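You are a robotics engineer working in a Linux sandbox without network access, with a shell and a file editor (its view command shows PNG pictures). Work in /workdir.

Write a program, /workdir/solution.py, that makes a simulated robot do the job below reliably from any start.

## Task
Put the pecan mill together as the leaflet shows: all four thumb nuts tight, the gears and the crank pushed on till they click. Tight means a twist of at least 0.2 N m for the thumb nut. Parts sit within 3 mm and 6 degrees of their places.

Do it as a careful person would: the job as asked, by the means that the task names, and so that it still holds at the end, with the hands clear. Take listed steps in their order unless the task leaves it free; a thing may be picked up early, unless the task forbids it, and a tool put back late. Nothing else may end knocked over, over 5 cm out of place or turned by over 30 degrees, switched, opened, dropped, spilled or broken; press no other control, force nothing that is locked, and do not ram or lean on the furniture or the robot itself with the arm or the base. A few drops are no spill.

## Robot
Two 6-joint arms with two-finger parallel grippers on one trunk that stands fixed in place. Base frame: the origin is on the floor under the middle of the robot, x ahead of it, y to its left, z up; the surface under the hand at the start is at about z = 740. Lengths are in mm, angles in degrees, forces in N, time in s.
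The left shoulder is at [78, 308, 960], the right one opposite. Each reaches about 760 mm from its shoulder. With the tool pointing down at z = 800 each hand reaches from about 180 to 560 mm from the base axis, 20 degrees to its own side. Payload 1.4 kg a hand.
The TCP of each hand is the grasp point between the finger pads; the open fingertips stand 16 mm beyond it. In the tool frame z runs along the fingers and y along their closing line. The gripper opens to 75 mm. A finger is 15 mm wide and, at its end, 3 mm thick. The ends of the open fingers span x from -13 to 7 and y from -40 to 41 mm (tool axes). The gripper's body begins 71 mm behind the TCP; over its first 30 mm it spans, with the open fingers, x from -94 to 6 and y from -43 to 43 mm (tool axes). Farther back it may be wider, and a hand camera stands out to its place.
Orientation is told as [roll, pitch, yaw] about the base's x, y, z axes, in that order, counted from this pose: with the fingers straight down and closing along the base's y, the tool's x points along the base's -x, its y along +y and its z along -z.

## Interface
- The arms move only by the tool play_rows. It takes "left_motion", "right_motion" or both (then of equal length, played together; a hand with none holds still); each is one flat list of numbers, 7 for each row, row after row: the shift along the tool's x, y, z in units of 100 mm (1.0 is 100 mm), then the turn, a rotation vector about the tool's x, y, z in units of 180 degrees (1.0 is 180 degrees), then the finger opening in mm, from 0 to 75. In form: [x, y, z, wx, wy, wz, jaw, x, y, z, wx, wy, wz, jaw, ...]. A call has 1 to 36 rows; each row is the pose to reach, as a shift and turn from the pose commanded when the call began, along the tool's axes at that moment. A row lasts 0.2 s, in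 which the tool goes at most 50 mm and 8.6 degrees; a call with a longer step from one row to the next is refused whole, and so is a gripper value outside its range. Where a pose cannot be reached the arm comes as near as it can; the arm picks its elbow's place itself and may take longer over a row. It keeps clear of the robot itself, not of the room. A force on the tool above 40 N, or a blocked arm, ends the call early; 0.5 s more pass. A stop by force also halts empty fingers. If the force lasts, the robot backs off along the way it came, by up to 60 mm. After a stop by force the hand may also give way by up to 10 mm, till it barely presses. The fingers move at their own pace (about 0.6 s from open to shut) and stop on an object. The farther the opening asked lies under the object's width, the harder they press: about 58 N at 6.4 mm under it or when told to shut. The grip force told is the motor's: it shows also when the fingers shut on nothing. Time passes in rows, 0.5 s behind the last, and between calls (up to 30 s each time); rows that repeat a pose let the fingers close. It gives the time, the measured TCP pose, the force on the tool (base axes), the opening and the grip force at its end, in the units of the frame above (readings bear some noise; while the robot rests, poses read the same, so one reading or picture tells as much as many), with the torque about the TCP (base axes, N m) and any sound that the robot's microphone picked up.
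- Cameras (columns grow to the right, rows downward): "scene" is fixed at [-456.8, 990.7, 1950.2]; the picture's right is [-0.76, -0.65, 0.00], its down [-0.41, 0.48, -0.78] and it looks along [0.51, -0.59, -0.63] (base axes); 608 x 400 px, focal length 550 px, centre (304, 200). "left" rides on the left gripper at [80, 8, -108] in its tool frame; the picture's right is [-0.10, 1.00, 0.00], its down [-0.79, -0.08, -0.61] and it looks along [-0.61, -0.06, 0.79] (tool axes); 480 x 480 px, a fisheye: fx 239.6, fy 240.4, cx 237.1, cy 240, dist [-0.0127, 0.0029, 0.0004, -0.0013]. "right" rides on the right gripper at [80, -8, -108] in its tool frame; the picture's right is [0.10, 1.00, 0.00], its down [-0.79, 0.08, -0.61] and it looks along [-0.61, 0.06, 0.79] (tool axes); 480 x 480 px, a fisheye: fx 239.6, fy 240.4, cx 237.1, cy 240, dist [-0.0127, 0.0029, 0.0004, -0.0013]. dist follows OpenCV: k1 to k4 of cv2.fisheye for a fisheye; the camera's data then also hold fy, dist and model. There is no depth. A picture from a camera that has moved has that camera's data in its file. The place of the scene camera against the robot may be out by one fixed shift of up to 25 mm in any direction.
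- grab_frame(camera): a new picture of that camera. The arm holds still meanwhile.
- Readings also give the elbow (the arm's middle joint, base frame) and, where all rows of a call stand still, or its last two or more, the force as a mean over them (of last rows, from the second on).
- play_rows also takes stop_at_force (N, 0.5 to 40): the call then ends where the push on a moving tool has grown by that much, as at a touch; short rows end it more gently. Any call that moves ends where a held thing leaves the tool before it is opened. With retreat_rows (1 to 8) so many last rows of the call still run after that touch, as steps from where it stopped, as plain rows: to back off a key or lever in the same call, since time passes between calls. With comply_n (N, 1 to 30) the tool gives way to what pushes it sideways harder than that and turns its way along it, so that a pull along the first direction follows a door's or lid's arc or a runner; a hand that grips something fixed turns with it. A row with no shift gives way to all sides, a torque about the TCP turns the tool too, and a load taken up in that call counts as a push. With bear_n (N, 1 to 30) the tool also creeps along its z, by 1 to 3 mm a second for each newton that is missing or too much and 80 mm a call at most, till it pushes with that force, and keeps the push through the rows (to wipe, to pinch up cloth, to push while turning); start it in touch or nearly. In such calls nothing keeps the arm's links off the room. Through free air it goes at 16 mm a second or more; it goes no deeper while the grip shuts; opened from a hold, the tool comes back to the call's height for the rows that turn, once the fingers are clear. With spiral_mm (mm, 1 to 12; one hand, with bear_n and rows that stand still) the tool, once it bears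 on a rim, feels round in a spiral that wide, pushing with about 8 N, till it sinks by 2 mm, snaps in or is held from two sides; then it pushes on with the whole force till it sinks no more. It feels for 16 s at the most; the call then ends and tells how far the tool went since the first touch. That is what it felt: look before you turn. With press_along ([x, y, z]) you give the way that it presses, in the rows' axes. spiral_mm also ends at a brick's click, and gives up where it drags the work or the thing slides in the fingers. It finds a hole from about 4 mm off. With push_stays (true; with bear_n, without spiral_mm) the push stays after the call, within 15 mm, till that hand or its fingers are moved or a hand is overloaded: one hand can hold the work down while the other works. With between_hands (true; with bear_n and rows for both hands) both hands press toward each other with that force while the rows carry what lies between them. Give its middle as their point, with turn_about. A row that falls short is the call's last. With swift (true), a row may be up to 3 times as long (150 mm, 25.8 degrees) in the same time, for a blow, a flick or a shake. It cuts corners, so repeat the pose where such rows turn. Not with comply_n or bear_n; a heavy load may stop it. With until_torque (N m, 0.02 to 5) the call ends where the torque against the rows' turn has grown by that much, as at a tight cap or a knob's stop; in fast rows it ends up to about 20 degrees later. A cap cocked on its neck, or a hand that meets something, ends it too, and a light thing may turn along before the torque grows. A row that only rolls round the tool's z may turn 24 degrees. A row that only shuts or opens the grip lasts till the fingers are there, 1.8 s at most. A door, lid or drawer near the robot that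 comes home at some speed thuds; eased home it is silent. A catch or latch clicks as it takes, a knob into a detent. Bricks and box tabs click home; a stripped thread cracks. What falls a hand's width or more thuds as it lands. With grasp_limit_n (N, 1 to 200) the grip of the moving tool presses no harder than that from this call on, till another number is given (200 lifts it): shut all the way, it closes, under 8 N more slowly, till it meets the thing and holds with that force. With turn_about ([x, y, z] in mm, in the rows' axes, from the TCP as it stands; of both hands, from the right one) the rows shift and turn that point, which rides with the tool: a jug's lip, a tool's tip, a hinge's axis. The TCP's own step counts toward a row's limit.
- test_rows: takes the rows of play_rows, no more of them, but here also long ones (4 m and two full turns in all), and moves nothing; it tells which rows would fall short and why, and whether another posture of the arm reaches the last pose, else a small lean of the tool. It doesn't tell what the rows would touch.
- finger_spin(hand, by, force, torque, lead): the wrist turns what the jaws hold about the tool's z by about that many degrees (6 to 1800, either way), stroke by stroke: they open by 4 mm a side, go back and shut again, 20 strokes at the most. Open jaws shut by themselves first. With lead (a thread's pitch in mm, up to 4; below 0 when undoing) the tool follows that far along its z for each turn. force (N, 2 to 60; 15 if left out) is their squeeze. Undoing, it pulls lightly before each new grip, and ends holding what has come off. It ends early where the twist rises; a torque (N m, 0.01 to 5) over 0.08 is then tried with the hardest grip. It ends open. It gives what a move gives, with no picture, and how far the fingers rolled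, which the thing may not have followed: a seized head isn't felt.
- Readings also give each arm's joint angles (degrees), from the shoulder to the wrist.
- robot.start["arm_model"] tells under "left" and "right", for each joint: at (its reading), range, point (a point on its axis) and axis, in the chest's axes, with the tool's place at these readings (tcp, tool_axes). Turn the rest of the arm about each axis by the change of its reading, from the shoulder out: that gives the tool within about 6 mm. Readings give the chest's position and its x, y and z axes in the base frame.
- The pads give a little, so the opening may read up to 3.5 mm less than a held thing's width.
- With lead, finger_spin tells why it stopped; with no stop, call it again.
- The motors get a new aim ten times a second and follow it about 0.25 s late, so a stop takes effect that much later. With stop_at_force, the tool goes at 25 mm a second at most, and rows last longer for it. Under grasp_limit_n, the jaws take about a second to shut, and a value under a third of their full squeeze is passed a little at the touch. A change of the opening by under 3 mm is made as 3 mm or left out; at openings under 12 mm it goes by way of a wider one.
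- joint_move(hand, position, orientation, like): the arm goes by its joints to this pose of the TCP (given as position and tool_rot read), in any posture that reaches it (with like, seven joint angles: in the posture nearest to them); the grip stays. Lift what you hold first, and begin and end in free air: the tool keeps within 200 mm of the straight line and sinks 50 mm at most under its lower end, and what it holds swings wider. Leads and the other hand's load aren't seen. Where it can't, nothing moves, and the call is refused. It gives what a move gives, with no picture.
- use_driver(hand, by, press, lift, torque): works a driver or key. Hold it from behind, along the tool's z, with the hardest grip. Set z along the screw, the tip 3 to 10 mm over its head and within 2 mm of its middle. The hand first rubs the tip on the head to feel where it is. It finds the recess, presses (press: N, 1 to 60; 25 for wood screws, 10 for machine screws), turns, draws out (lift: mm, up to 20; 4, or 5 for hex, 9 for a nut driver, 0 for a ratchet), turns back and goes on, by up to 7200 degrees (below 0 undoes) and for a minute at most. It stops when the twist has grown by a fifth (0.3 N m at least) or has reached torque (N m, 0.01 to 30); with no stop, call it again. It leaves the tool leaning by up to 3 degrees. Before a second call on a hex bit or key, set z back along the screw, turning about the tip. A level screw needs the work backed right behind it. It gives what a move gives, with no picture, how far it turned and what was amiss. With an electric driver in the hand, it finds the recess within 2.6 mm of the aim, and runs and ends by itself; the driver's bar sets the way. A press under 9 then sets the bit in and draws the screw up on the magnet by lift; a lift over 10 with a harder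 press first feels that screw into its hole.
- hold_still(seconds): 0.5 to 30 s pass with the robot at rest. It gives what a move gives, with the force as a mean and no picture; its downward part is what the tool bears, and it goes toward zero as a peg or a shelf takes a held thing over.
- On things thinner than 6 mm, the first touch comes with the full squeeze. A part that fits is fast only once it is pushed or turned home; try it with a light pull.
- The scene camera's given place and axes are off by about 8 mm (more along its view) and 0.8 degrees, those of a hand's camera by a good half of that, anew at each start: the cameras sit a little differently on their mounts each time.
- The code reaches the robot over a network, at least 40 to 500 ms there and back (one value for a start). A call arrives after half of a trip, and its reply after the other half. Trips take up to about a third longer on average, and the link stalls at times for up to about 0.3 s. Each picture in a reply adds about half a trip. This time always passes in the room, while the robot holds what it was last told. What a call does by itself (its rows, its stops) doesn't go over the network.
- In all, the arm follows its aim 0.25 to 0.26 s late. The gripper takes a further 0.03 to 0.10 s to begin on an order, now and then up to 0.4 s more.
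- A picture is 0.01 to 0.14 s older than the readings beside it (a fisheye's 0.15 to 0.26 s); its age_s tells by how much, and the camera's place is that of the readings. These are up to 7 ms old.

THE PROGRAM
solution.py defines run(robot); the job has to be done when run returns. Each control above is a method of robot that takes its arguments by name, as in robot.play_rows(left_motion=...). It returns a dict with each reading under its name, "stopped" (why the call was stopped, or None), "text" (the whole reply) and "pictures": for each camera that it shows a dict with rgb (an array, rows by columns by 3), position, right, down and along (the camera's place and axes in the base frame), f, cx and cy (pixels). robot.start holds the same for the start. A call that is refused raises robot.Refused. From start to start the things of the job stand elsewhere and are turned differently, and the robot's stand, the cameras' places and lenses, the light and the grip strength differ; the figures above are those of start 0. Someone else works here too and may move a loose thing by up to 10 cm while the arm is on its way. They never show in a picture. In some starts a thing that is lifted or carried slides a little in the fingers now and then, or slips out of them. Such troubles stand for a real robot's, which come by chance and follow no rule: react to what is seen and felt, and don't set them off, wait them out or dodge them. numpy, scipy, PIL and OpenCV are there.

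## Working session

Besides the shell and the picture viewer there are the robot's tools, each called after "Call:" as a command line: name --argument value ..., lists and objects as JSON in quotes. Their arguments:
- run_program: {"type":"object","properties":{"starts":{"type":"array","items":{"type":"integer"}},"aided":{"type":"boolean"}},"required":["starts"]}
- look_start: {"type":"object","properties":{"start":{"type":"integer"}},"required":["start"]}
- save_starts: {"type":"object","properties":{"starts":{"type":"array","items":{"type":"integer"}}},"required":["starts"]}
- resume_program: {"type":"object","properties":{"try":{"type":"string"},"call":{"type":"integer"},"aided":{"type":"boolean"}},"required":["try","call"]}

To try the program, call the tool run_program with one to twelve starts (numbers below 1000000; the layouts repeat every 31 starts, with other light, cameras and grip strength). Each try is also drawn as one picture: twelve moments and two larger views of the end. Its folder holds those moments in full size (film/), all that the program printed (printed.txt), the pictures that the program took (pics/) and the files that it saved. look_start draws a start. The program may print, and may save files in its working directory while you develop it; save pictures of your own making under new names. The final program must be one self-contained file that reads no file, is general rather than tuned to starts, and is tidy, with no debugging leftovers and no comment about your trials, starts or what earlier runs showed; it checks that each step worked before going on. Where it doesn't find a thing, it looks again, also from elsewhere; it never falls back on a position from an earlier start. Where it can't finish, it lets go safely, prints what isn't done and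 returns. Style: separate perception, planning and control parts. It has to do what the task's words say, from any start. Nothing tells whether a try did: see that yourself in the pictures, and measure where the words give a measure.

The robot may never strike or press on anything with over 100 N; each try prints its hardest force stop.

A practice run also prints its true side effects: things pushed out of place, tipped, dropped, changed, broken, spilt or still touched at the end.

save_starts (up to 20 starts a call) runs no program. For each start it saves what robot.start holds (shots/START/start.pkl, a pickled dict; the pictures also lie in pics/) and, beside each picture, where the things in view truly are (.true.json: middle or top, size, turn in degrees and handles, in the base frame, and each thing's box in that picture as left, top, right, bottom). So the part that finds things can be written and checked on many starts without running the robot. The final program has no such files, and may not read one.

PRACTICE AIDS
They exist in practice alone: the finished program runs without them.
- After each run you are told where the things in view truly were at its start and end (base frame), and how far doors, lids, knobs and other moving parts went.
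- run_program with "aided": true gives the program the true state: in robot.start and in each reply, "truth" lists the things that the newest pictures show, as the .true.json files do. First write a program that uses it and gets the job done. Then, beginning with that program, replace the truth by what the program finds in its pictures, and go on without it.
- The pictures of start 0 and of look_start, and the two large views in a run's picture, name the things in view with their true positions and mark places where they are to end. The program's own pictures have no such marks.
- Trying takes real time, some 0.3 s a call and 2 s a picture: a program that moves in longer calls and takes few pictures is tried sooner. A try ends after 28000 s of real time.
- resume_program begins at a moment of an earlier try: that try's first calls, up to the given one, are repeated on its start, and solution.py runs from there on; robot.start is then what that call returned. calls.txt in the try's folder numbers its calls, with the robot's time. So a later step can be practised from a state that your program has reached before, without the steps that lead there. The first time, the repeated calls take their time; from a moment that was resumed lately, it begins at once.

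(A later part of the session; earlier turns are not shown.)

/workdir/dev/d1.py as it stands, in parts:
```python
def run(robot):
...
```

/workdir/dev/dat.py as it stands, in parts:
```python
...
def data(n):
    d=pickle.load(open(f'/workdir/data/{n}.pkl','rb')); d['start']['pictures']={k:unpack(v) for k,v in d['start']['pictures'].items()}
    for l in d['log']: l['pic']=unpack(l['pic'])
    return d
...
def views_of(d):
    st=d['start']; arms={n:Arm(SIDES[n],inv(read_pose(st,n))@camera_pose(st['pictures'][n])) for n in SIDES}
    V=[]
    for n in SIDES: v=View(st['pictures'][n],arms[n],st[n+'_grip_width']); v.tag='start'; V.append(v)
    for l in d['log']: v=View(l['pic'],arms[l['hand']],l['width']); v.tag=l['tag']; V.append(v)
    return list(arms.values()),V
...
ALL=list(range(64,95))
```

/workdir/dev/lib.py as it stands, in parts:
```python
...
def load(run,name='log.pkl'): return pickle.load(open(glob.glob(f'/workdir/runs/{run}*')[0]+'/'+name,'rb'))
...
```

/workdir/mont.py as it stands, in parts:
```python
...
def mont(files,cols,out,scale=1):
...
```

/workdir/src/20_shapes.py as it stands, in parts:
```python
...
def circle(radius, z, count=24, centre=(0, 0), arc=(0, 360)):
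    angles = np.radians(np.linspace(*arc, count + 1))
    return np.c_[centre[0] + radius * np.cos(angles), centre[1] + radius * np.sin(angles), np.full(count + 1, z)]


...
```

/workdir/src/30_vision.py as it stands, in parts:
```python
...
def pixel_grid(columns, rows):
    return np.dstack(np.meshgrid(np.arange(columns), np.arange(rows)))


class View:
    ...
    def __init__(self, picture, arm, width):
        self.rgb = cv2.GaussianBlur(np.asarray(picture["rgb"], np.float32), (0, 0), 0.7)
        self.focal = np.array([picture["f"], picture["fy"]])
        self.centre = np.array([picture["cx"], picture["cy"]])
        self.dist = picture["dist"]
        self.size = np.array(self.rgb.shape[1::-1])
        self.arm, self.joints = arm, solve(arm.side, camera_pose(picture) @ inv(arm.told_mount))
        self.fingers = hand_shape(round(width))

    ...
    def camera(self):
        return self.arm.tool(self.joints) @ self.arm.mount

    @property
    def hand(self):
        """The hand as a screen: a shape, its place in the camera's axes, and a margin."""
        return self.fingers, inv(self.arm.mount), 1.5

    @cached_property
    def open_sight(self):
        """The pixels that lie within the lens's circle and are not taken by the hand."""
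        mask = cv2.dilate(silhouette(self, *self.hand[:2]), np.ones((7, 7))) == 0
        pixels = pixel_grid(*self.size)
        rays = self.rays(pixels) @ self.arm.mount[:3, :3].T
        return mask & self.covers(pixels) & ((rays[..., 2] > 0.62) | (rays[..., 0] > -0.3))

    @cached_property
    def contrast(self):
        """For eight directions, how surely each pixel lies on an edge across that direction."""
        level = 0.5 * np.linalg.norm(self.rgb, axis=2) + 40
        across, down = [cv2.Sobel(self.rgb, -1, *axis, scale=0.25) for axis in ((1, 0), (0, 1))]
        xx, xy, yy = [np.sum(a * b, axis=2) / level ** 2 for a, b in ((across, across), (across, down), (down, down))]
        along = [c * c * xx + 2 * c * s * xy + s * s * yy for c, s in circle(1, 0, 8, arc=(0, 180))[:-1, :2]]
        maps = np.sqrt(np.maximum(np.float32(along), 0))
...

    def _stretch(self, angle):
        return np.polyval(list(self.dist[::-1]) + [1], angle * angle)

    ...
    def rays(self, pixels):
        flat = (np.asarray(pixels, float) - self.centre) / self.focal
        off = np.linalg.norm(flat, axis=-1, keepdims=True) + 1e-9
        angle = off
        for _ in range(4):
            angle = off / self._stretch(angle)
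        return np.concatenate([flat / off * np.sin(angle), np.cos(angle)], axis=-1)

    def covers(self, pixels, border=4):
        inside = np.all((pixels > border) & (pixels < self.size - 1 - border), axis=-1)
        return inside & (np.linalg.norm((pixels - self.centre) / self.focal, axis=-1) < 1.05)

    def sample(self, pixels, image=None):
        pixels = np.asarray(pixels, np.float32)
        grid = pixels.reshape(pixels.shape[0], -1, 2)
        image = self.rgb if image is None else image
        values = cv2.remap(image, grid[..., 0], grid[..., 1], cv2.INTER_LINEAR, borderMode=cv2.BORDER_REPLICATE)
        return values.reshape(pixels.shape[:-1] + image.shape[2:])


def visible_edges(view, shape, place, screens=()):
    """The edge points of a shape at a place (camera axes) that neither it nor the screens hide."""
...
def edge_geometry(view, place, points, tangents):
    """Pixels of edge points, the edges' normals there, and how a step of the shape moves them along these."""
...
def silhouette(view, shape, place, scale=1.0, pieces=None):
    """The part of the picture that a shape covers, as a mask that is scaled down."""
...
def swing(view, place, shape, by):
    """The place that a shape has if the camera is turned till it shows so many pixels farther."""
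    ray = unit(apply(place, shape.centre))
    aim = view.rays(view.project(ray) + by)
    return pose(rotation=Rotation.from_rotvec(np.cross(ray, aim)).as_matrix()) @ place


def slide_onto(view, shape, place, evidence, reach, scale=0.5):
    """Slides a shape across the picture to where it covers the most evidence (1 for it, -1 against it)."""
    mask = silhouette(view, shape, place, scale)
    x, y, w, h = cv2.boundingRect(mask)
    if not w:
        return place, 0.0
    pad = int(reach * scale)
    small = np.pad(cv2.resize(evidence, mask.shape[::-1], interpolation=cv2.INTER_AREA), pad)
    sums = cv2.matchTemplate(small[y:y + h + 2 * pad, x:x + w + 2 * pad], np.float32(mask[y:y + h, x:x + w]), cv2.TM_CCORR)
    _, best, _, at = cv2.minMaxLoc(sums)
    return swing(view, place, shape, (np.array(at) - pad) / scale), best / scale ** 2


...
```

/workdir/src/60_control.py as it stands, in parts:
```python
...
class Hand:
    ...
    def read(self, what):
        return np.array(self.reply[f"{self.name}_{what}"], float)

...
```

```bash
cd /workdir; cat dev/dat.py dev/lib.py dev/x.py dev/y.py dev/d1.py; cat mk.sh mont.py
```

```text
exec(open('/workdir/dev/lib.py').read())
def unpack(p): return dict(p,rgb=cv2.imdecode(p['rgb'],1))
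def data(n):
    d=pickle.load(open(f'/workdir/data/{n}.pkl','rb')); d['start']['pictures']={k:unpack(v) for k,v in d['start']['pictures'].items()}
    for l in d['log']: l['pic']=unpack(l['pic'])
    return d
def read_pose(r,n): return pose(r[n+'_position'],Rotation.from_euler('xyz',r[n+'_tool_rot'],degrees=True).as_matrix()*(-1,1,-1))
def views_of(d):
    st=d['start']; arms={n:Arm(SIDES[n],inv(read_pose(st,n))@camera_pose(st['pictures'][n])) for n in SIDES}
    V=[]
    for n in SIDES: v=View(st['pictures'][n],arms[n],st[n+'_grip_width']); v.tag='start'; V.append(v)
    for l in d['log']: v=View(l['pic'],arms[l['hand']],l['width']); v.tag=l['tag']; V.append(v)
    return list(arms.values()),V
def true_mill(d):
    f=[t for t in d['things'] if 'mill frame' in t['name']][0]; return flat_pose(*f['centre'][:2],f['yaw'],740)@shift(0,4,0)
def pool(f,items):
    import multiprocessing as mp
    cv2.setNumThreads(1)
    with mp.get_context('fork').Pool(2) as P: return P.map(f,items,1)
ALL=list(range(64,95))
import glob,pickle,json,sys,time
sys.path[:0]=['/workdir/dev','/workdir']
for _f in sorted(glob.glob('/workdir/src/*.py')):
    exec(compile(open(_f).read(),_f,'exec'),globals())
from mont import mont
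def draw(view,items,s=3,crop=None,raw=None,gain=1,label=None,pad=20):
    """items: (shape,place[,screens])"""
    im=np.clip((view.rgb if raw is None else raw.astype(np.float32))[:,:,::-1]*gain,0,255).astype(np.uint8)
    im=cv2.resize(im,None,fx=s,fy=s,interpolation=cv2.INTER_CUBIC); allp=[]
    cols=[(0,255,0),(255,255,0),(255,0,255),(0,255,255),(255,128,0)]
    for k,it in enumerate(items):
        p,t=visible_edges(view,it[0],it[1],it[2] if len(it)>2 else ())
        px=(view.project(apply(it[1],p))+.5)*s-.5; allp.append(px)
        for u,v in px: cv2.circle(im,(int(round(u*8)),int(round(v*8))),6,cols[k%5],-1,cv2.LINE_AA,3)
    if crop=='auto':
        a=np.vstack(allp)
        if len(a): lo=np.maximum(a.min(0)-pad*s,0).astype(int); hi=(a.max(0)+pad*s).astype(int); im=im[lo[1]:hi[1],lo[0]:hi[0]]
    elif crop: im=im[int(crop[1]*s):int(crop[3]*s),int(crop[0]*s):int(crop[2]*s)]
    im=np.ascontiguousarray(im)
    if label: cv2.putText(im,label,(4,16),0,.5,(255,255,255),3); cv2.putText(im,label,(4,16),0,.5,(0,0,0),1)
    return im
def fitto(im,w,h):
    k=min(w/im.shape[1],h/im.shape[0]); return cv2.resize(im,None,fx=k,fy=k,interpolation=cv2.INTER_AREA if k<1 else cv2.INTER_CUBIC)
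def load(run,name='log.pkl'): return pickle.load(open(glob.glob(f'/workdir/runs/{run}*')[0]+'/'+name,'rb'))
np.set_printoptions(precision=2,suppress=True,linewidth=160)
def dims(build,P,views,places,free,doubt=None,rounds=(4,3,2,2),screens=None,sig=2.0,guesses=None,verbose=True):
    """Joint fit of model dimensions and per-view places."""
    P=dict(P); P0=dict(P); places=list(places); guesses=guesses or list(places); doubt=spread(20,20,20,5,5,5) if doubt is None else doubt
    n=len(free); m=len(views)
    for reach in rounds:
        S=Shape(build(P)); pert=[]
        for k in free:
            Q=dict(P); Q[k]+=0.01; pcs=build(Q); pert.append((np.vstack([p.edges for p in pcs]),np.vstack([p.limbs for p in pcs])))
        data=[]
        for i,v in enumerate(views):
            eye=inv(places[i])[:3,3]; pts,tg=S.outline(eye); dp=[]
            for E_,L_ in pert:
                T=object.__new__(Shape); T.limbs=L_ if L_.shape==S.limbs.shape else S.limbs; E_=E_ if E_.shape==S.edges.shape else S.edges
                T.points=E_[S.index,0]+(E_[S.index,1]-E_[S.index,0])*S.share[:,None]; T.tangents=S.tangents
                q=T.outline(eye)[0]; dp.append((q-pts)/0.01 if q.shape==pts.shape else 0*pts)
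            keep=v.covers(v.project(apply(places[i],pts)))&~S.hides(pts,eye)&(abs(np.sum(unit(pts-eye)*tg,1))<.97)
            for sc,at,mg in (screens[i] if screens else ()):
                keep&=~sc.hides(apply(inv(at)@places[i],pts),inv(at)[:3,3],mg)
            px,nr,rt=edge_geometry(v,places[i],pts[keep],tg[keep]); off,w=find_edges(v,px,nr,reach)
            J=np.zeros((keep.sum(),n+6*m)); J[:,n+6*i:n+6*i+6]=rt
            for k in range(n): J[:,k]=np.sum(rt[:,:3]*dp[k][keep],1)
            data.append((J,off,w))
        J,off,w=[np.vstack(x) for x in zip(*data)]
        pr=np.zeros((n+6*m,)*2); dr=np.zeros(n+6*m); pr[:n,:n]=np.eye(n)/sig**2; dr[:n]=[P[k]-P0[k] for k in free]
        for i in range(m):
            s=slice(n+6*i,n+6*i+6); pr[s,s]=np.linalg.inv(doubt if np.ndim(doubt)==2 else doubt[i]); dr[s]=pose_step(inv(guesses[i])@places[i])
        st=np.zeros(n+6*m)
        for width in np.geomspace(.5*reach,.6,8):
            ms=off-(J@st)[:,None]; vo=w*np.exp(-.5*(ms/width)**2); vo/=vo.sum(1,keepdims=True)+.2
            H=J.T@(J*vo.sum(1)[:,None])/width**2*.3
            st+=np.linalg.solve(H+pr,J.T@(vo*ms).sum(1)/width**2*.3-pr@(dr+st))
        for k,name in enumerate(free): P[name]+=st[k]
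        places=[places[i]@step_pose(st[n+6*i:n+6*i+6]) for i in range(m)]
    sd=np.sqrt(np.diag(np.linalg.inv(H+pr)))
    if verbose: print(' '.join(f'{k}={P[k]:.2f}({sd[i]:.2f})' for i,k in enumerate(free)),' rms',np.sqrt((vo*ms**2).sum()/vo.sum()).round(2))
    return P,places
# helpers for experiments (appended after src)
import pickle,time
np.set_printoptions(precision=2,suppress=True,linewidth=200)
def R_(roll,pitch,yaw): return Rotation.from_euler('xyz',[roll,pitch,yaw],degrees=True).as_matrix()*(-1,1,-1)
def redness(v):
    r,g,b=np.moveaxis(v.rgb,2,0); return np.clip(((r-g)/(r+g+12)-0.25)*10,-1,1).astype(np.float32)
def lookpose(target,dist,pitch,yaw,roll=0,off=18):
    R=R_(roll,pitch,yaw); d=R@np.array([-np.sin(np.radians(off)),0,np.cos(np.radians(off))])
    return pose(np.array(target)-d*dist-R@np.array([80,0,-108.]),R)
def mountfit(hand,pic):
    v=View(pic); g=inv(hand.told_mount); f=fit_shape(v,hand_shape(75),g,camera_doubt(g,3.5,.3),reaches=(14,10,6,3,2)); hand.arm.mount=inv(f.place); return f.score
def seemill(cal,hand,screens=(),v=None,learn=True):
    v=v or hand.look(); g,d=cal.expect(hand.arm,v.joints); sc=[v.hand,*screens]
    ev=redness(v); ev[cv2.dilate(silhouette(v,*v.hand[:2]),np.ones((3,3)))>0]=0
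    best=fit_shape(v,FRAME,g,d*4,sc,reaches=(8,5,3,2,2))
    if best.score<.55:
      for roll in (0,-4,4):
        p,_=slide_onto(v,FRAME,pose(rotation=turn(g[:3,3],roll))@g,ev,50)
        f=fit_shape(v,FRAME,g,d*4,sc,reaches=(12,8,5,3,2,2),start=p)
        if f.score>best.score: best=f
    print('mill',hand.name,round(best.score,2),best.count,pose_step(inv(g)@best.place))
    if learn and best.score>.45: cal.learn(hand.arm,v.joints,best)
    return v,hand.arm.tool(v.joints)@hand.arm.mount@best.place
def odd(h): return [l for l in h.reply['text'].split('\n') if not l.startswith(('left_','right_','time','chest')) and 'joints allow' not in l]
def rep(h,tag=''):
    print(tag,h.name,h.reply['time'],'off',h.tool[:3,3]-h.arm.tool(h.goal)[:3,3],'dq',h.aim-h.joints,'F',h.reply.get(h.name+'_mean force',h.read('force')),h.read('wrist_torque'),'w',h.width,h.read('gripper_force'),*odd(h))
def goto(h,T,jaw=None):
    q=h.arm.joints(T); assert leeway(q)>1,q
    if not h.travel([q],jaw): rep(h,'STOP')
def truth(robot,name=None):
    t=robot.grab_frame(camera='scene')['truth']; t=t['things'] if isinstance(t,dict) else t
    return [x for x in t if name is None or name in x['name']]
def setup(robot,W):
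    L,R=Hand(robot,'left'),Hand(robot,'right'); cal=Calibration([L.arm,R.arm]); cal.reset_mill(W,1,.5)
    for h in (L,R): print(mountfit(h,robot.start['pictures'][h.name])); h.park=h.arm.joints(pose((250,480*h.side,1000),R_(0,0,30*h.side))); h.travel([h.park])
    for h in (L,R):
        for dist,pitch,yaw,roll in ((330,-35,40,0),(270,-10,0,15),(270,-15,85,-10),(250,-25,35,0)):
            T=lookpose(W[:3,3]+(0,0,90),dist,pitch,-yaw*h.side,roll*h.side)
            if leeway(h.arm.joints(T))>3: goto(h,T); h.play([h.aim]); seemill(cal,h)
        h.travel([h.park]); print(h.arm.errors)
    return L,R,cal
KINDS={k.name:k for k in (BOX,WHITE,BLUE,BLACK_ROLLER,SILVER_ROLLER,HOPPER,NUT,BLACK_GEAR,BRASS_GEAR,CRANK,GUARD,LID)}
class Part:
    def __init__(s,kind,place): s.kind,s.place,s.seat=kind,place,None
def from_truth(t):
    k=KINDS[t['name']]; x,y,z=t['centre']; P=flat_pose(x,y,t['yaw'],t['foot_top_z'][0])
    if 'roller' in k.name: P=flat_pose(x,y,t['yaw'],z)@shift(0,10 if k is BLACK_ROLLER else 18.5,0)
    if k is CRANK: P=flat_pose(x,y,t['yaw'],750.6)@spin(Y,90)@shift(0,29.3,-23)
    return Part(k,P)
PICS=[]; WEIGHT={'black roller':3,'silver roller':3,'hopper':3.4,'brass gear':1,'crank':.8}
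def note(v,items,tag):
    im=cv2.resize(np.clip(v.rgb[:,:,::-1]*1.2,0,255).astype(np.uint8),None,fx=2,fy=2,interpolation=cv2.INTER_CUBIC)
    for k,it in enumerate(items):
        p,t=visible_edges(v,it[0],it[1],it[2] if len(it)>2 else ())
        for u,w in (v.project(apply(it[1],p))+.5)*2-.5: cv2.circle(im,(int(u*8),int(w*8)),5,[(0,255,0),(255,255,0),(255,0,255)][k%3],-1,cv2.LINE_AA,3)
    cv2.putText(im,tag,(5,25),0,.8,(255,255,255),2); cv2.imwrite(f'n{len(PICS):03d}.jpg',im); PICS.append(tag)
class X_:
    def __init__(s,robot,W,L,R,cal,parts): s.robot,s.L,s.R,s.cal,s.parts=robot,L,R,cal,parts
    def obs(s,*without):
        return [(ROBOT,np.eye(4)),(FRAME,s.cal.mill)]+[(p.kind.shape,s.cal.mill@p.seat.place if p.seat else p.place) for p in s.parts if p not in without and (p.place is not None or p.seat)]
    def go(s,h,T,jaw=None,held=None):
        jaw=h.jaw if jaw is None else jaw; balls=hand_balls(round(max(jaw,h.width)))
        if held: balls=np.vstack([balls,carried(inv(held.grip),held.kind.balls)])
        w=route(h.arm,h.goal,h.arm.joints(T) if T.shape==(4,4) else T,balls,s.obs(held)); assert w is not None
        if not h.travel(w,jaw): rep(h,'STOP')
    def plan(s,part,seat,hands=None,ok=lambda g:True,pref=lambda T:0):
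        k=part.kind; best=(np.inf,); obs=s.obs(part); W=s.cal.mill; gt=SPINS if k is CRANK else k.turns
        for h in hands or (s.L,s.R):
            for w in {g.width for g in k.grips}:
                G=[g for g in k.grips if g.width==w and ok(g)]
                if not G: continue
                tools=np.array([g.tool for g in G])
                P=(part.place@k.turns[None]@tools[:,None]).reshape(-1,4,4)
                a=strain(h.arm,np.concatenate([backed(P,(0,15,35,55)),shifted(P,[40*Z])],1),min(75,w+14),obs).reshape(len(G),-1)
                Q=(W@seat.place@gt[None]@tools[:,None]).reshape(-1,4,4); Q[~np.repeat(np.isfinite(a.min(1)),len(gt)),2,3]=3000
                b=(strain(h.arm,np.concatenate([shifted(Q,[W[:3,:3]@seat.lead*f for f in (0,.15,.3,.6,1)]),backed(Q,(20,50))],1),min(75,w+5),obs)+[pref(T) for T in Q]).reshape(len(G),-1)
                c=a.min(1)+b.min(1)+[g.cost for g in G]; j=c.argmin()
                if c[j]<best[0]: best=(c[j],h,G[j]._replace(tool=k.turns[a[j].argmin()]@G[j].tool),seat.place@gt[b[j].argmin()]@inv(k.turns[a[j].argmin()]))
        assert np.isfinite(best[0]),k.name
        print('plan',k.name,round(best[0],2),best[1].name,best[2].width,'z',(part.place@best[2].tool)[:3,2],'->',(W@best[3]@best[2].tool)[:3,2]); return best[1:]
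    def see(s,h,part,v=None):
        v=v or h.look(); cam=h.arm.tool(v.joints)@h.arm.mount; g=inv(cam)@part.place; A=adjoint(pose(rotation=part.place[:3,:3].T))
        sc=[v.hand,(FRAME,inv(cam)@s.cal.mill,1)]
        D=A@spread(8,8,.2,.3,.3,4)@A.T+camera_doubt(g,.1,.25); f=max([fit_shape(v,part.kind.shape,g,D,sc,(6,4,3,2),p) for p in [g]+likely_shifts(v,part.kind.shape,g,sc,20)],key=lambda f:f.score)
        print('see',part.kind.name,round(f.score,2),f.count,pose_step(inv(g)@f.place)); note(v,[(part.kind.shape,f.place,sc)],'see'); part.place=cam@f.place; return f
    def inhand(s,h,part,v=None,wide=1):
        v=v or h.look(); g=inv(part.grip@h.arm.mount); A=adjoint(part.grip)
        f=fit_shape(v,part.kind.shape,g,A@spread(2,.4,2,1.5,4,1.5)@A.T*wide,[v.hand],(4,3,2) if part.kind.shape.radius<30 else (10,6,3,2)); old=part.grip
        part.grip=inv(h.arm.mount@f.place); print('inhand',round(f.score,2),f.count,pose_step(inv(old)@part.grip)); return v,f
    def pick(s,h,part,g,lift=50):
        jaw=min(75,g.width+14); s.go(h,part.place@g.tool@shift(z=-55),jaw); s.see(h,part)
        h.glide(part.place@g.tool@shift(z=-12),pace=8); s.see(h,part); h.glide(part.place@g.tool,pace=3); rep(h,'at'); part.grip=inv(part.place)@h.tool; part.grip=part.grip@shift(y=-inv(part.grip)[1,:]@np.r_[g.tool[:3,3],1]*-1)
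        h.grip(0); rep(h,'grip'); s.weigh(h,part); h.glide(shift(z=lift)@h.arm.tool(h.goal),pace=6); rep(h,'lift'); h.play([h.aim]*4); rep(h,'lifted'); part.place=None
        v,f=s.inhand(h,part); note(v,[(part.kind.shape,f.place,[v.hand])],'held')
    def weigh(s,h,part): h.load=np.r_[apply(inv(part.grip),part.kind.shape.centre),WEIGHT.get(part.kind.name,0.2)]
    def servo(s,h,part,target,n=2,way=-10*Z):
        for k in range(n):
            v=h.look(); sc=[(part.kind.shape,inv(part.grip@h.arm.mount),2)]+[(p.kind.shape,inv(h.arm.tool(v.joints)@h.arm.mount)@s.cal.mill@p.seat.place,1) for p in s.parts if p.seat]
            _,W=seemill(s.cal,h,sc,v); _,f=s.inhand(h,part,v); T=W@target@part.grip; cam=h.arm.tool(v.joints)@h.arm.mount
            note(v,[(part.kind.shape,f.place,[v.hand]),(FRAME,inv(cam)@W,[v.hand]+sc)],'servo'); e=pose_step(inv(target)@inv(W)@h.tool@inv(part.grip)); print('err',e)
            print('arrive',h.arrive(T,W[:3,:3]@way),h.trim)
        return W
    def where(s,h,part,W,goal,tag=''): print('  part',tag,pose_step(inv(goal)@inv(W)@h.tool@inv(part.grip)),end=' '); rep(h)
    def release(s,h,part,seat,w):
        h.grip(min(75,w+7)); h.load=np.zeros(4); h.trim=np.zeros(6); part.seat=seat; h.glide(h.arm.tool(h.goal)@shift(z=-55),pace=5); note(h.look(),[],'after')
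        W=s.cal.mill
        for t in truth(s.robot,part.kind.name): print('  truth',apply(inv(W),t['centre']),t['yaw'],t['tilt'],t['foot_top_z'])
    def put(s,part,seat,pace=3,force=3,**kw):
        h,g,goal=s.plan(part,seat,**kw); o=s.L if h is s.R else s.R; s.go(o,o.park); s.pick(h,part,g); hover=shift(*seat.lead)@goal
        s.go(h,s.cal.mill@shift(*12*unit(seat.lead))@hover@part.grip,held=part); W=s.servo(h,part,hover,way=-10*unit(seat.lead)); s.where(h,part,W,goal,'hover')
        for f in (.75,.5,.25,0):
            h.glide(W@shift(*seat.lead*f)@goal@part.grip,pace=pace); s.where(h,part,W,goal,f)
        h.glide(W@goal@part.grip,force=-force*W[:3,:3]@unit(seat.lead)); s.where(h,part,W,goal,'push'); note(h.look(),[],'in'); h.glide(h.tool)
        s.release(h,part,seat,g.width)
    def seek(s,h,part,P,out,force=1.5,R=5,turns=3,tw=1.0,n=34,phase=0):
        # P: part pose in base, out: unit direction out of the seat
        u=unit(np.cross(out,(.3,.5,.8))); v=np.cross(out,u); t=np.linspace(0,1,n+1)[1:]; a=2*np.pi*turns*t+phase; r=R*np.sqrt(t); r[-2:]*=(.5,0)
        tools=[pose(P[:3,3]+rr*(np.cos(aa)*u+np.sin(aa)*v),turn(out,tw*rr/R*np.sin(1.7*aa))@P[:3,:3])@part.grip for aa,rr in zip(a,r)]
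        return h.follow(h.arm.joints(np.array(tools)),force=-force*out)
    def stroke(s,h,part,P,a0,a1,w,press=1,last=False):
        # P: nut pose in base; turns from a0 down to a1 (clockwise from above)
        n=int(abs(a1-a0)/7)+1; T=lambda a:P@spin(Z,a)@part.grip
        h.follow(h.arm.joints(np.array([T(a) for a in np.linspace(a0,a1,n+1)[1:]]+[T(a1)])),force=-press*Z)
    def get(s,name,k=0): return [p for p in s.parts if p.kind.name==name][k]
def begin(robot):
    tr=robot.start['truth']; tr=tr['things'] if isinstance(tr,dict) else tr; f=[t for t in tr if 'frame' in t['name']][0]; W=flat_pose(*f['centre'][:2],f['yaw'],740)@shift(0,4,0)
    L,R,cal=setup(robot,W); return X_(robot,W,L,R,cal,[from_truth(t) for t in tr if t['name'] in KINDS])
def save(x):
    pickle.dump(dict(cal=(x.cal.state,x.cal.doubt),hands=[(h.aim,h.goal,h.load,h.jaw,h.arm.mount,h.told_mount,h.park) for h in(x.L,x.R)],parts=[(p.kind.name,p.place,None if p.seat is None else p.seat[1:],getattr(p,'grip',None)) for p in x.parts]),open('state.pkl','wb'))
def restore(robot,run):
    import glob; d=pickle.load(open(glob.glob(f'/workdir/runs/{run}*/state.pkl')[0],'rb')); H=[]
    for n,v in zip(('left','right'),d['hands']):
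        h=object.__new__(Hand); h.robot,h.name,h.arm,h.side=robot,n,Arm(SIDES[n]),SIDES[n]; h.reply=robot.hold_still(seconds=.5); h.aim,h.goal,h.load,h.jaw,h.arm.mount,h.told_mount,h.park=v; h.trim=np.zeros(6); h.load=h.load if len(h.load)==4 else np.zeros(4); H.append(h)
    cal=Calibration([h.arm for h in H]); cal.state,cal.doubt=d['cal']
    for h in H: h.arm.errors=cal._errors(h.arm,cal.state).copy()
    parts=[]
    for n,pl,se,gr in d['parts']: p=Part(KINDS[n],pl); p.seat=se and Seat(p.kind,*se); p.grip=gr; parts.append(p)
    return X_(robot,None,*H,cal,parts)
def run(robot):
    T=lambda r:(r['truth']['things'] if isinstance(r['truth'],dict) else r['truth'])
    L,R=Hand(robot,'left'),Hand(robot,'right'); log=[]; things=list(T(robot.start))
    def pack(pic): return dict(pic,rgb=cv2.imencode('.png',np.asarray(pic['rgb'],np.uint8))[1])
    def snap(h,tag):
        r=robot.grab_frame(camera=h.name); things.extend(T(r)); log.append(dict(hand=h.name,tag=tag,pic=pack(r['pictures'][h.name]),width=h.width,joints=h.joints))
    for h in (L,R): h.travel([PARK]); snap(h,'park')
    for h in (L,R):
        for q in SURVEY:
            if not h.travel([q],4): rep(h,'STOP')
            snap(h,'survey')
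        f=[t for t in things if 'mill frame' in t['name']][0]
        for q in spread_out(lookouts(h.arm,np.r_[f['centre'][:2],830],(250,300,360)),SURVEY,4):
            w=route(h.arm,h.goal,q,hand_balls(75),[(ROBOT,np.eye(4)),(Shape([box((-500,1500),(-900,900),(700,925))]),np.eye(4))])
            if w is None: print('noroute'); continue
            if not h.travel(w): rep(h,'STOP')
            snap(h,'mill')
        h.travel(route(h.arm,h.goal,PARK,hand_balls(75),[(ROBOT,np.eye(4)),(Shape([box((-500,1500),(-900,900),(700,925))]),np.eye(4))]))
    st={k:v for k,v in robot.start.items() if k!='truth'}; st['pictures']={k:pack(v) for k,v in st['pictures'].items()}
    pickle.dump(dict(start=st,log=log,things=list({(t['name'],tuple(t['centre'])):t for t in things}.values())),open('survey.pkl','wb'))
#!/bin/bash
# usage: mk.sh [dev files...]  -> solution.py
cd /workdir; (for f in src/*.py; do cat $f; echo; echo; done; for f in "$@"; do cat dev/$f.py; echo; done) | python3 -c "import sys;print(sys.stdin.read().rstrip())" > solution.py; python3 -m py_compile solution.py
import sys,cv2,numpy as np
def mont(files,cols,out,scale=1):
    ims=[cv2.imread(f) if isinstance(f,str) else f for f in files]
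    ims=[cv2.resize(i,None,fx=scale,fy=scale,interpolation=cv2.INTER_CUBIC) for i in ims]
    h=max(i.shape[0] for i in ims); w=max(i.shape[1] for i in ims)
    rows=(len(ims)+cols-1)//cols
    M=np.zeros((rows*h,cols*w,3),np.uint8)
    for k,i in enumerate(ims):
        M[(k//cols)*h:(k//cols)*h+i.shape[0],(k%cols)*w:(k%cols)*w+i.shape[1]]=i
    cv2.imwrite(out,M)
if __name__=='__main__':
    mont(sys.argv[4:],int(sys.argv[2]),sys.argv[1],float(sys.argv[3]))
```

```bash
cd /workdir; cat dev/e10.py dev/e11.py dev/e12.py dev/e13.py; ls data runs | head -80; python3 -c "
import pickle
d=pickle.load(open('data/70.pkl','rb'))
print(d.keys())
for k,v in d.items():
    if k=='things':
        for t in v: print(t)
"
```

```text
def run(robot):
    x=restore(robot,'016'); rng=np.random.default_rng(0)
    try:
        p=x.get('hopper'); seat=HOPPER_SEAT; h,g,goal=x.plan(p,seat); x.go(x.L,x.L.park); x.pick(h,p,g); hover=shift(*seat.lead)@goal
        x.go(h,x.cal.mill@shift(z=12)@hover@p.grip,held=p); W=x.servo(h,p,hover)
        dep=lambda:pose_step(inv(goal)@inv(W)@h.tool@inv(p.grip))
        for k in range(12):
            F,R,tw=[(1,4,1),(2,6,1.5),(3,8,2)][k%3]
            off=flat_pose(*rng.normal(0,1.3,2),rng.normal(0,.5)) if k else np.eye(4)
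            x.inhand(h,p)
            h.glide(W@shift(z=32)@off@goal@p.grip,W@shift(z=19)@off@goal@p.grip,pace=2); print(k,(F,R,tw),pose_step(off)[[0,1,5]],'touch',dep())
            for j in range(3):
                x.seek(h,p,W@shift(z=19)@off@goal,Z,F,R,tw=tw,phase=2*j); d=dep(); print('    seek',d,*odd(h))
                if d[2]<17.5: break
            if d[2]<17.5:
                h.glide(W@shift(z=8)@goal@p.grip,pace=2); d=dep(); print('    down',d)
            if k<11: h.glide(W@shift(z=32)@goal@p.grip,pace=2)
        h.glide(W@goal@p.grip,pace=2); h.glide(W@goal@p.grip,force=-2*Z); x.where(h,p,W,goal,'push'); h.load*=0; h.glide(h.tool); x.release(h,p,seat,g.width)
    finally: save(x)
def run(robot):
    x=restore(robot,'021'); W,goal,z,_=pickle.load(open('/workdir/runs/021_start28/nut.pkl','rb')); h=x.L; p=x.get('thumb nut',1)
    def nut(): 
        t=[t for t in truth(robot,'nut') if t['centre'][2]>800]; print('      ',[(t['centre'],t['yaw'],t['foot_top_z']) for t in t])
    P=h.tool@inv(p.grip); P[:3,:3]=(W@goal)[:3,:3]; P[:2,3]=(P[:2,3]+(W@goal)[:2,3])/2; z0=P[2,3]; tot=0; S=65
    def stroke(jaw,S,z,**o):
        T=lambda a:shift(z=z)@P@spin(Z,a)@p.grip; n=int(S/7.5)+1; A=np.linspace(0,-S,n+1)
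        ang=[A[-1],*A[::-1][1:],0,0,*A[1:],A[-1]]; jaws=[34]*(n+2)+[jaw]*(n+2)
        ang=np.array(ang)+5; ang[0]=h.last
        q=h.arm.joints(np.array([T(a) for a in ang])); h.last=ang[-1]; q[0]=h.goal
        h.follow(q,jaw=jaws,**o)
        d=pose_step(inv(T(ang[-1])@inv(p.grip))@h.tool@inv(p.grip)); print(round(h.reply['time']),jaw,'miss',d,'F',h.read('force'),'T',h.read('wrist_torque'),'w',h.width,h.read('gripper_force'),*odd(h)); return d
    h.last=0
    for k in range(60):
        d=stroke(23.5,S,-min(8,tot/360)); tot+=S
        if k%5==0: nut()
        if abs(h.read('wrist_torque')[2])>.15: break
    nut(); pickle.dump((W,goal,z,_),open('nut.pkl','wb')); save(x)
    for jaw in (24.5,24,23.5,23,22,21,20,0):
        stroke(jaw,15,-min(8,tot/360)); nut()
def run(robot):
    x=restore(robot,'019')
    def tr(name): print('     ',[(t['name'],t['centre'],t['yaw'],t['tilt']) for t in truth(robot) if name in t['name'] or 'frame' in t['name'] or 'roller' in t['name']])
    try:
      for name,seat in (('black gear',GEAR_SEATS[0]),('brass gear',GEAR_SEATS[1])):
        p=x.get(name); h,g,goal=x.plan(p,seat); o=x.L if h is x.R else x.R; x.go(o,o.park); x.pick(h,p,g); hover=shift(*seat.lead)@goal
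        x.go(h,x.cal.mill@shift(*12*unit(seat.lead))@hover@p.grip,held=p); W=x.servo(h,p,hover,way=-10*unit(seat.lead)); x.where(h,p,W,goal,'hover')
        out=W[:3,:3]@unit(seat.lead); L=np.linalg.norm(seat.lead); dep=lambda:pose_step(inv(goal)@inv(W)@h.tool@inv(p.grip))[2]
        h.glide(shift(*out*(L-10))@W@goal@p.grip,pace=2); x.where(h,p,W,goal,'touch')
        for k in range(3):
            d=dep(); x.seek(h,p,shift(*out*d)@W@goal,out,2,4+k,tw=2,phase=2*k); x.where(h,p,W,goal,'seek'); note(h.look(),[],'seek')
            if dep()<L-12: break
        tr(name)
        for F in (3,6,9,12,15,18,21,24):
            d=dep(); h.follow([h.arm.joints(shift(*out*max(0,d-6))@W@goal@p.grip)]*6,force=-F*out); x.where(h,p,W,goal,F); tr(name)
            if 'click' in h.reply['text']: break
        note(h.look(),[],'in'); h.glide(h.tool); x.release(h,p,seat,g.width)
    finally: save(x)
def run(robot):
    x=restore(robot,'024'); x.cal.loosen_mill(3,1)
    def tr(name): print('     ',[(t['name'],t['centre'],t['yaw'],t['tilt'],t['foot_top_z']) for t in truth(robot) if name in t['name'] or 'frame' in t['name'] or name=='gear' and 'roller' in t['name']])
    p=x.get('black gear'); p.seat=None; p.place=flat_pose(254,-117,0,740); seat=GEAR_SEATS[0]
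    h,g,goal=x.plan(p,seat); o=x.L if h is x.R else x.R; x.go(o,o.park); x.pick(h,p,g); hover=shift(*seat.lead)@goal
    x.go(h,x.cal.mill@shift(*12*unit(seat.lead))@hover@p.grip,held=p); W=x.servo(h,p,hover,way=-10*unit(seat.lead)); x.where(h,p,W,goal,'hover')
    out=W[:3,:3]@unit(seat.lead); L=np.linalg.norm(seat.lead); dep=lambda:pose_step(inv(goal)@inv(W)@h.tool@inv(p.grip))[2]
    h.glide(shift(*out*(L-10))@W@goal@p.grip,pace=2); x.where(h,p,W,goal,'touch')
    for k in range(3):
        d=dep(); x.seek(h,p,shift(*out*d)@W@goal,out,2,3+k,tw=2,phase=2*k); x.where(h,p,W,goal,'seek'); note(h.look(),[],'seek')
        if dep()<L-12: break
    tr('gear')
    for F in (3,5,7,9,10,11,12,13,14):
        d=dep(); h.follow([h.arm.joints(shift(*out*max(0,d-4))@W@goal@p.grip)]*6,force=-F*out); x.where(h,p,W,goal,F)
        if 'snap' in h.reply['text']: break
    tr('gear'); note(h.look(),[],'in'); h.glide(h.tool); x.release(h,p,seat,g.width)
    for name,seat in (('finger guard',GUARD_SEAT),('hopper lid',LID_SEAT)):
        x.put(x.get(name),seat); tr(name[-3:])
    save(x)
    h=x.R; W=x.cal.mill; T=pose(apply(W,(115,0,45)),R_(20,0,0))
    x.go(h,shift(y=-30,z=30)@T,0); h.glide(T); h.glide(shift(y=160)@T,force=12*Y); rep(h); tr('lid'); h.glide(shift(y=-60)@h.tool)
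data:
62.pkl
63.pkl
64.pkl
65.pkl
66.pkl
67.pkl
68.pkl
69.pkl
70.pkl
71.pkl
72.pkl
73.pkl
74.pkl
75.pkl
76.pkl
77.pkl
78.pkl
79.pkl
80.pkl
81.pkl
82.pkl
83.pkl
84.pkl
85.pkl
86.pkl
87.pkl
88.pkl
89.pkl
90.pkl
91.pkl
92.pkl
93.pkl
94.pkl

runs:
002_start1
004_start14
005_start14
006_start28
007_start28
008_start28
008_start34
009_start28
010_start28
011_start28
012_start28
013_start14
013_start28
014_start28
015_start28
016_start28
017_start28
018_start28
019_start28
020_start28
021_start28
022_start28
023_start28
024_start28
025_start28
026_start62
026_start63
027_start64
027_start65
027_start66
027_start67
027_start68
027_start69
027_start70
027_start71
027_start72
027_start73
027_start74
027_start75
028_start76
028_start77
028_start78
028_start79
028_start80
dict_keys(['start', 'log', 'things'])
{'name': 'mill frame', 'centre': [640.0, 110.0, 824.0], 'size': [202.0, 142.0, 169.0], 'yaw': -81.0, 'tilt': 0, 'foot_top_z': [740.0, 909.0]}
{'name': 'catch box', 'centre': [413.0, 304.0, 762.0], 'size': [71.0, 116.0, 44.0], 'yaw': 86.0, 'tilt': 0, 'foot_top_z': [740.0, 784.0]}
{'name': 'white bearing', 'centre': [629.0, 448.0, 752.0], 'size': [78.0, 10.0, 25.0], 'yaw': -75.0, 'tilt': 0, 'foot_top_z': [740.0, 765.0]}
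{'name': 'blue bearing', 'centre': [545.0, 326.0, 757.0], 'size': [78.0, 10.0, 34.0], 'yaw': -178.0, 'tilt': 0, 'foot_top_z': [740.0, 775.0]}
{'name': 'white bearing', 'centre': [480.0, 415.0, 758.0], 'size': [78.0, 10.0, 25.0], 'yaw': -90.0, 'tilt': 0, 'foot_top_z': [746.0, 771.0]}
{'name': 'blue bearing', 'centre': [489.0, 515.0, 757.0], 'size': [78.0, 10.0, 34.0], 'yaw': 75.0, 'tilt': 0, 'foot_top_z': [740.0, 775.0]}
{'name': 'black roller', 'centre': [694.0, 358.0, 769.0], 'size': [36.0, 36.0, 126.0], 'yaw': -84.0, 'tilt': 90, 'foot_top_z': [748.0, 789.0]}
{'name': 'silver roller', 'centre': [692.0, 289.0, 769.0], 'size': [36.0, 36.0, 143.0], 'yaw': -84.0, 'tilt': 90, 'foot_top_z': [748.0, 789.0]}
{'name': 'hopper', 'centre': [634.0, -132.0, 770.0], 'size': [176.0, 106.0, 60.0], 'yaw': -87.0, 'tilt': 0, 'foot_top_z': [740.0, 800.0]}
{'name': 'finger guard', 'centre': [418.0, -316.0, 762.0], 'size': [50.0, 50.0, 45.0], 'yaw': 59.0, 'tilt': 0, 'foot_top_z': [740.0, 785.0]}
{'name': 'hopper lid', 'centre': [672.0, -342.0, 758.0], 'size': [82.0, 82.0, 36.0], 'yaw': 20.0, 'tilt': 0, 'foot_top_z': [740.0, 776.0]}
{'name': 'black gear', 'centre': [437.0, 217.0, 750.0], 'size': [39.0, 39.0, 20.0], 'yaw': -69.0, 'tilt': 0, 'foot_top_z': [740.0, 760.0]}
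{'name': 'brass gear', 'centre': [488.0, 127.0, 750.0], 'size': [39.0, 39.0, 20.0], 'yaw': 18.0, 'tilt': 0, 'foot_top_z': [740.0, 760.0]}
{'name': 'crank', 'centre': [392.0, 24.0, 751.0], 'size': [22.0, 79.0, 46.0], 'yaw': 6.0, 'tilt': 85, 'foot_top_z': [736.0, 767.0]}
{'name': 'thumb nut', 'centre': [361.0, 216.0, 748.0], 'size': [27.0, 27.0, 17.0], 'yaw': -10.0, 'tilt': 0, 'foot_top_z': [740.0, 757.0]}
{'name': 'thumb nut', 'centre': [429.0, -240.0, 748.0], 'size': [27.0, 27.0, 17.0], 'yaw': 108.0, 'tilt': 0, 'foot_top_z': [740.0, 757.0]}
```

```bash
cd /workdir; cat > /tmp/a.py <<'E'
exec(open('/workdir/dev/dat.py').read())
d=data(70); arms,V=views_of(d)
mont([np.clip(v.rgb[:,:,::-1],0,255).astype(np.uint8) for v in V if v.tag in('survey',)],4,'v/a.jpg',1)
print([v.tag for v in V])
E
python3 /tmp/a.py
```

```text
['start', 'start', 'park', 'park', 'survey', 'survey', 'survey', 'survey', 'survey', 'survey', 'mill', 'mill', 'mill', 'mill', 'survey', 'survey', 'survey', 'survey', 'survey', 'survey', 'mill', 'mill', 'mill', 'mill']
```

View /workdir/v/a.jpg

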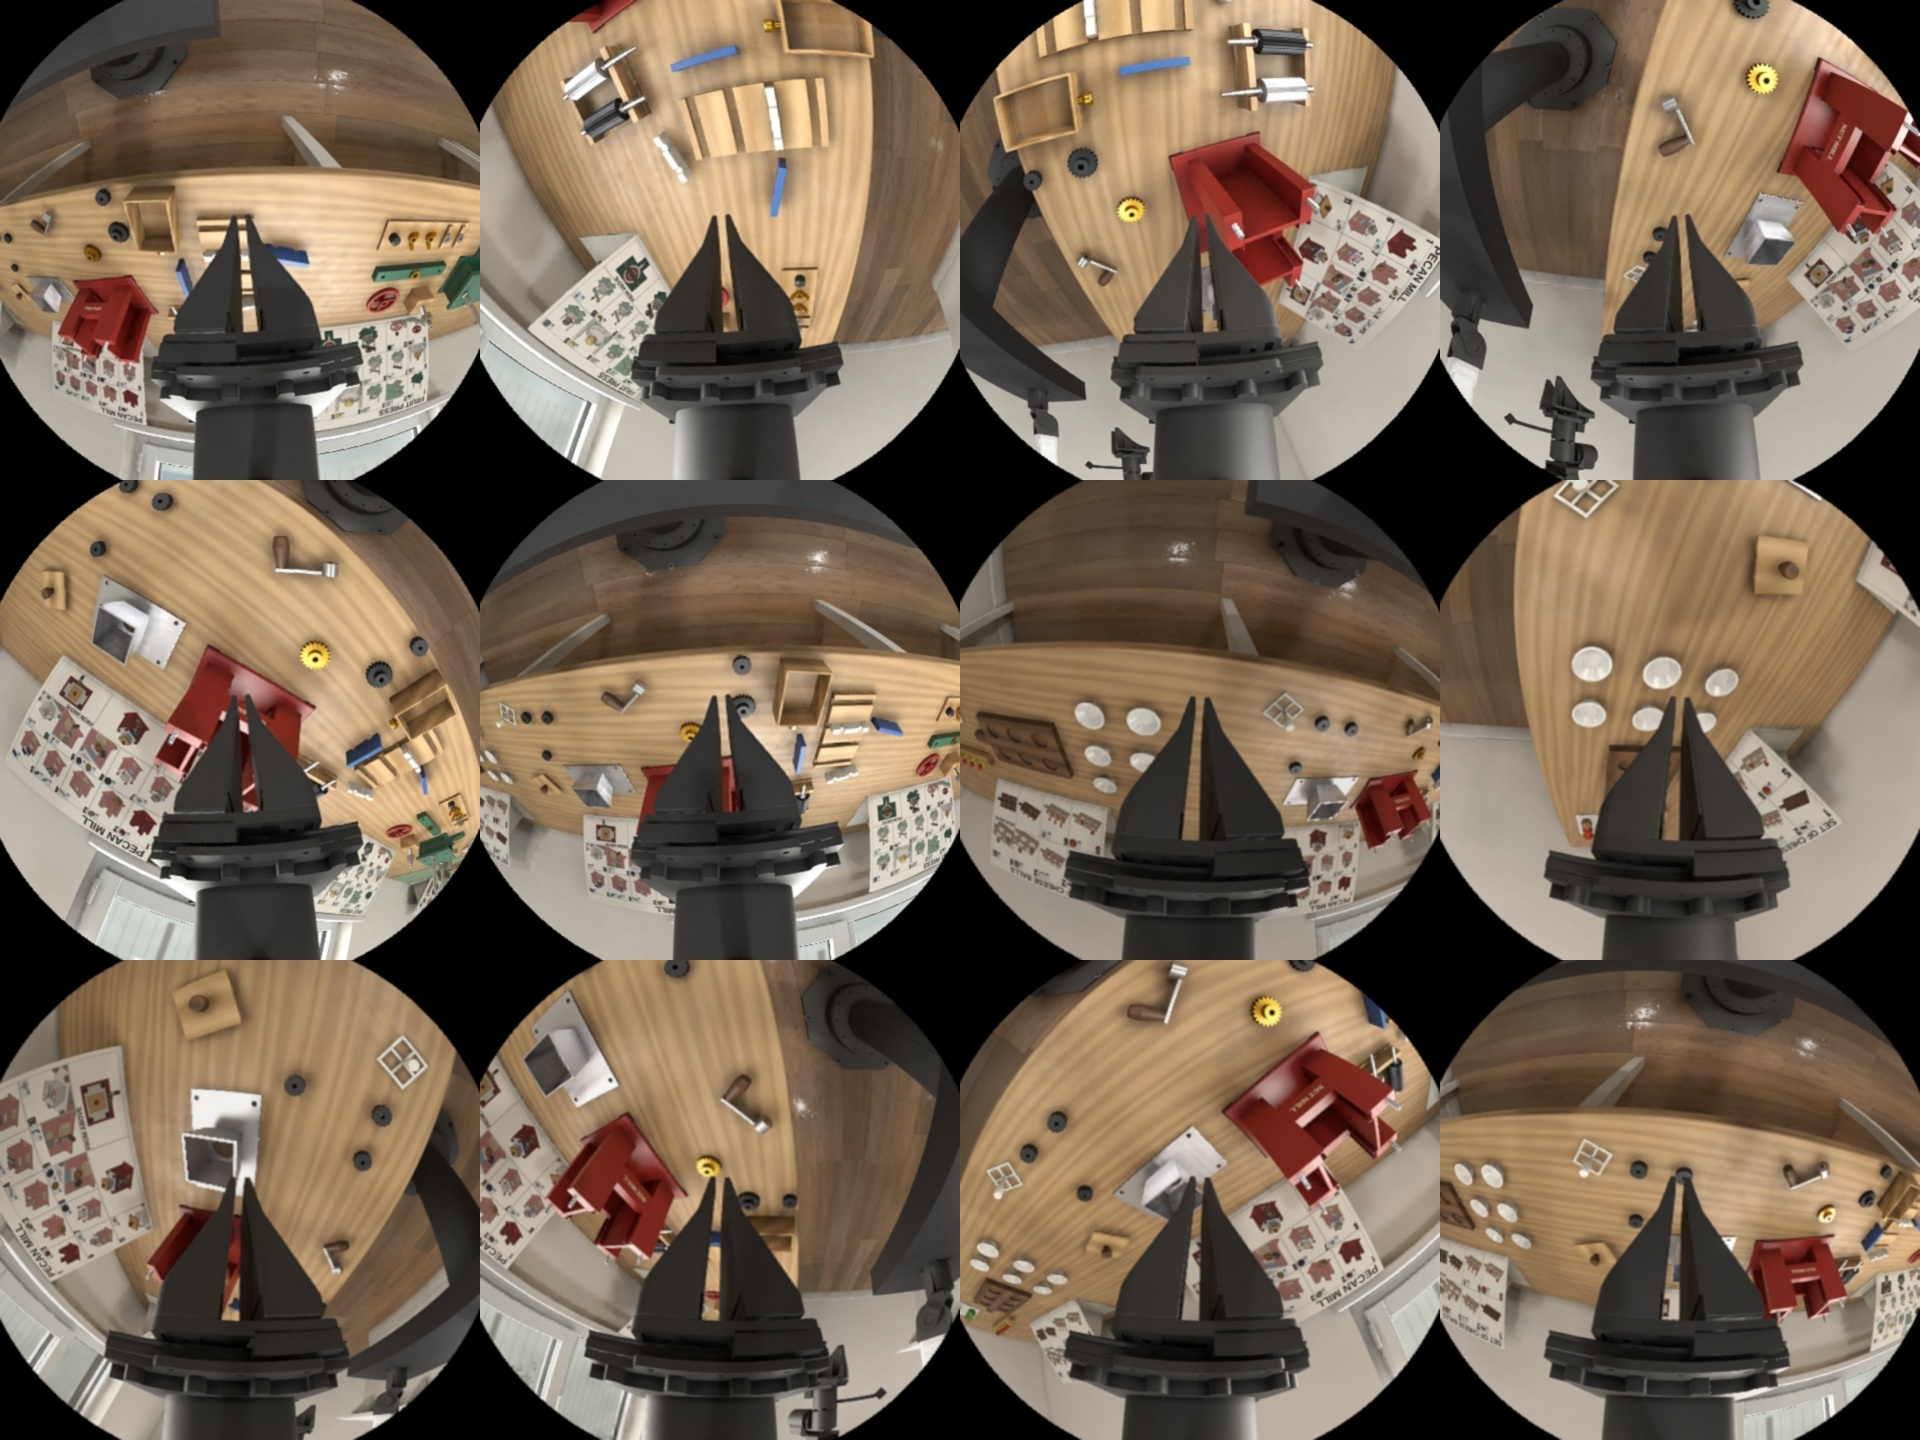

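View /workdir/start0/pics/000_scene.png

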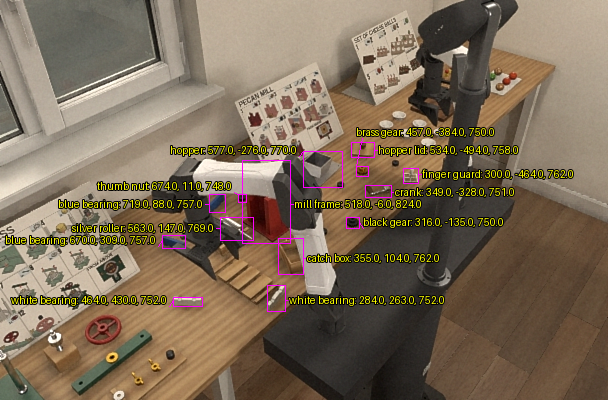

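```bash
cd /workdir
python3 - <<'E'
import re
s=open('src/30_vision.py').read()
s=s.replace('''        self.rgb = cv2.GaussianBlur(np.asarray(picture["rgb"], np.float32), (0, 0), 0.7)
''','''        self.rgb = cv2.GaussianBlur(np.asarray(picture["rgb"], np.uint8), (0, 0), 0.7)
''')
a=s.index('    @cached_property\n    def open_sight'); b=s.index('    def _stretch')
s=s[:a]+'''    @cached_property
    def open_sight(self):
        """The pixels that lie within the lens's circle and are not taken by the hand."""
        mask = cv2.dilate(silhouette(self, *self.hand[:2]), np.ones((7, 7))) == 0
        pixels = pixel_grid(*self.size)
        return mask & self.covers(pixels) & (self.rays(pixels) @ self.arm.mount[2, :3] > 0.2)

'''+s[b:]
s=s.replace('''        return values.reshape(pixels.shape[:-1] + image.shape[2:])''','''        return np.float32(values).reshape(pixels.shape[:-1] + image.shape[2:])''')
a=s.index('def slide_onto')
s=s[:a]+'''def slide_onto(view, shape, place, evidence, reach):
    """Slides a shape across the picture to where it covers the most evidence (1 for it, -1 against it)."""
    mask = silhouette(view, shape, place)
    x, y, w, h = cv2.boundingRect(mask)
    if not w:
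        return place, 0.0
    window = cv2.getRectSubPix(evidence, (w + 2 * reach, h + 2 * reach), (x + (w - 1) / 2, y + (h - 1) / 2))
    _, best, _, at = cv2.minMaxLoc(cv2.matchTemplate(window, np.float32(mask[y:y + h, x:x + w]), cv2.TM_CCORR))
    return swing(view, place, shape, np.array(at) - reach), best


def contrast_maps(rgb):
    """For eight directions, how surely each pixel lies on an edge across that direction."""
    level = 0.5 * np.linalg.norm(rgb, axis=2) + 40
    across, down = [cv2.Sobel(rgb, -1, *axis, scale=0.25) for axis in ((1, 0), (0, 1))]
    xx, xy, yy = [np.sum(a * b, axis=2) / level ** 2 for a, b in ((across, across), (across, down), (down, down))]
    along = [c * c * xx + 2 * c * s * xy + s * s * yy for c, s in circle(1, 0, 8, arc=(0, 180))[:-1, :2]]
    maps = np.sqrt(np.maximum(np.float32(along), 0))
    return [cv2.GaussianBlur(m, (0, 0), 1.0) for m in np.clip((maps - np.roll(maps, 4, axis=0) - 0.02) / 0.15, 0, 1)]


def likely_shifts(view, shape, place, screens, reach, count=3):
    """The places, slid across the picture by up to so many pixels, where a shape's edges meet the most contrast."""
    points, tangents = visible_edges(view, shape, place, screens)
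    if len(points) < 8:
        return [place]
    every = len(points) // 150 + 1
    pixels, normals, _ = edge_geometry(view, place, points[::every], tangents[::every])
    pixels = np.round(pixels).astype(int)
    low, span = pixels.min(axis=0), 2 * reach + 1
    maps = contrast_maps(view.sample(pixel_grid(*np.ptp(pixels, axis=0) + span) + low - reach))
    turns = np.round(np.arctan2(normals[:, 1], normals[:, 0]) / np.pi * len(maps)).astype(int) % len(maps)
    sums = sum(maps[k][y:y + span, x:x + span] for k, (x, y) in zip(turns, pixels - low))
    peaks = np.argwhere(sums >= cv2.dilate(sums, np.ones((5, 5))))
    return [swing(view, place, shape, peak[::-1] - reach) for peak in peaks[np.argsort(-sums[tuple(peaks.T)])[:count]]]
'''
open('src/30_vision.py','w').write(s)
E
cat > /tmp/a.py <<'E'
exec(open('/workdir/dev/dat.py').read())
ims=[]
for n in ALL:
    d=data(n); arms,V=views_of(d); v=V[7]; ims.append(cv2.resize(v.rgb[:,:,::-1],(240,240),interpolation=cv2.INTER_AREA))
v=V[9]; im=v.rgb[:,:,::-1].copy(); im[~v.open_sight,0]=255; ims.append(cv2.resize(im,(240,240)))
mont(ims,8,'v/a.jpg',1)
E
python3 /tmp/a.py
```

```text
(no output)
```

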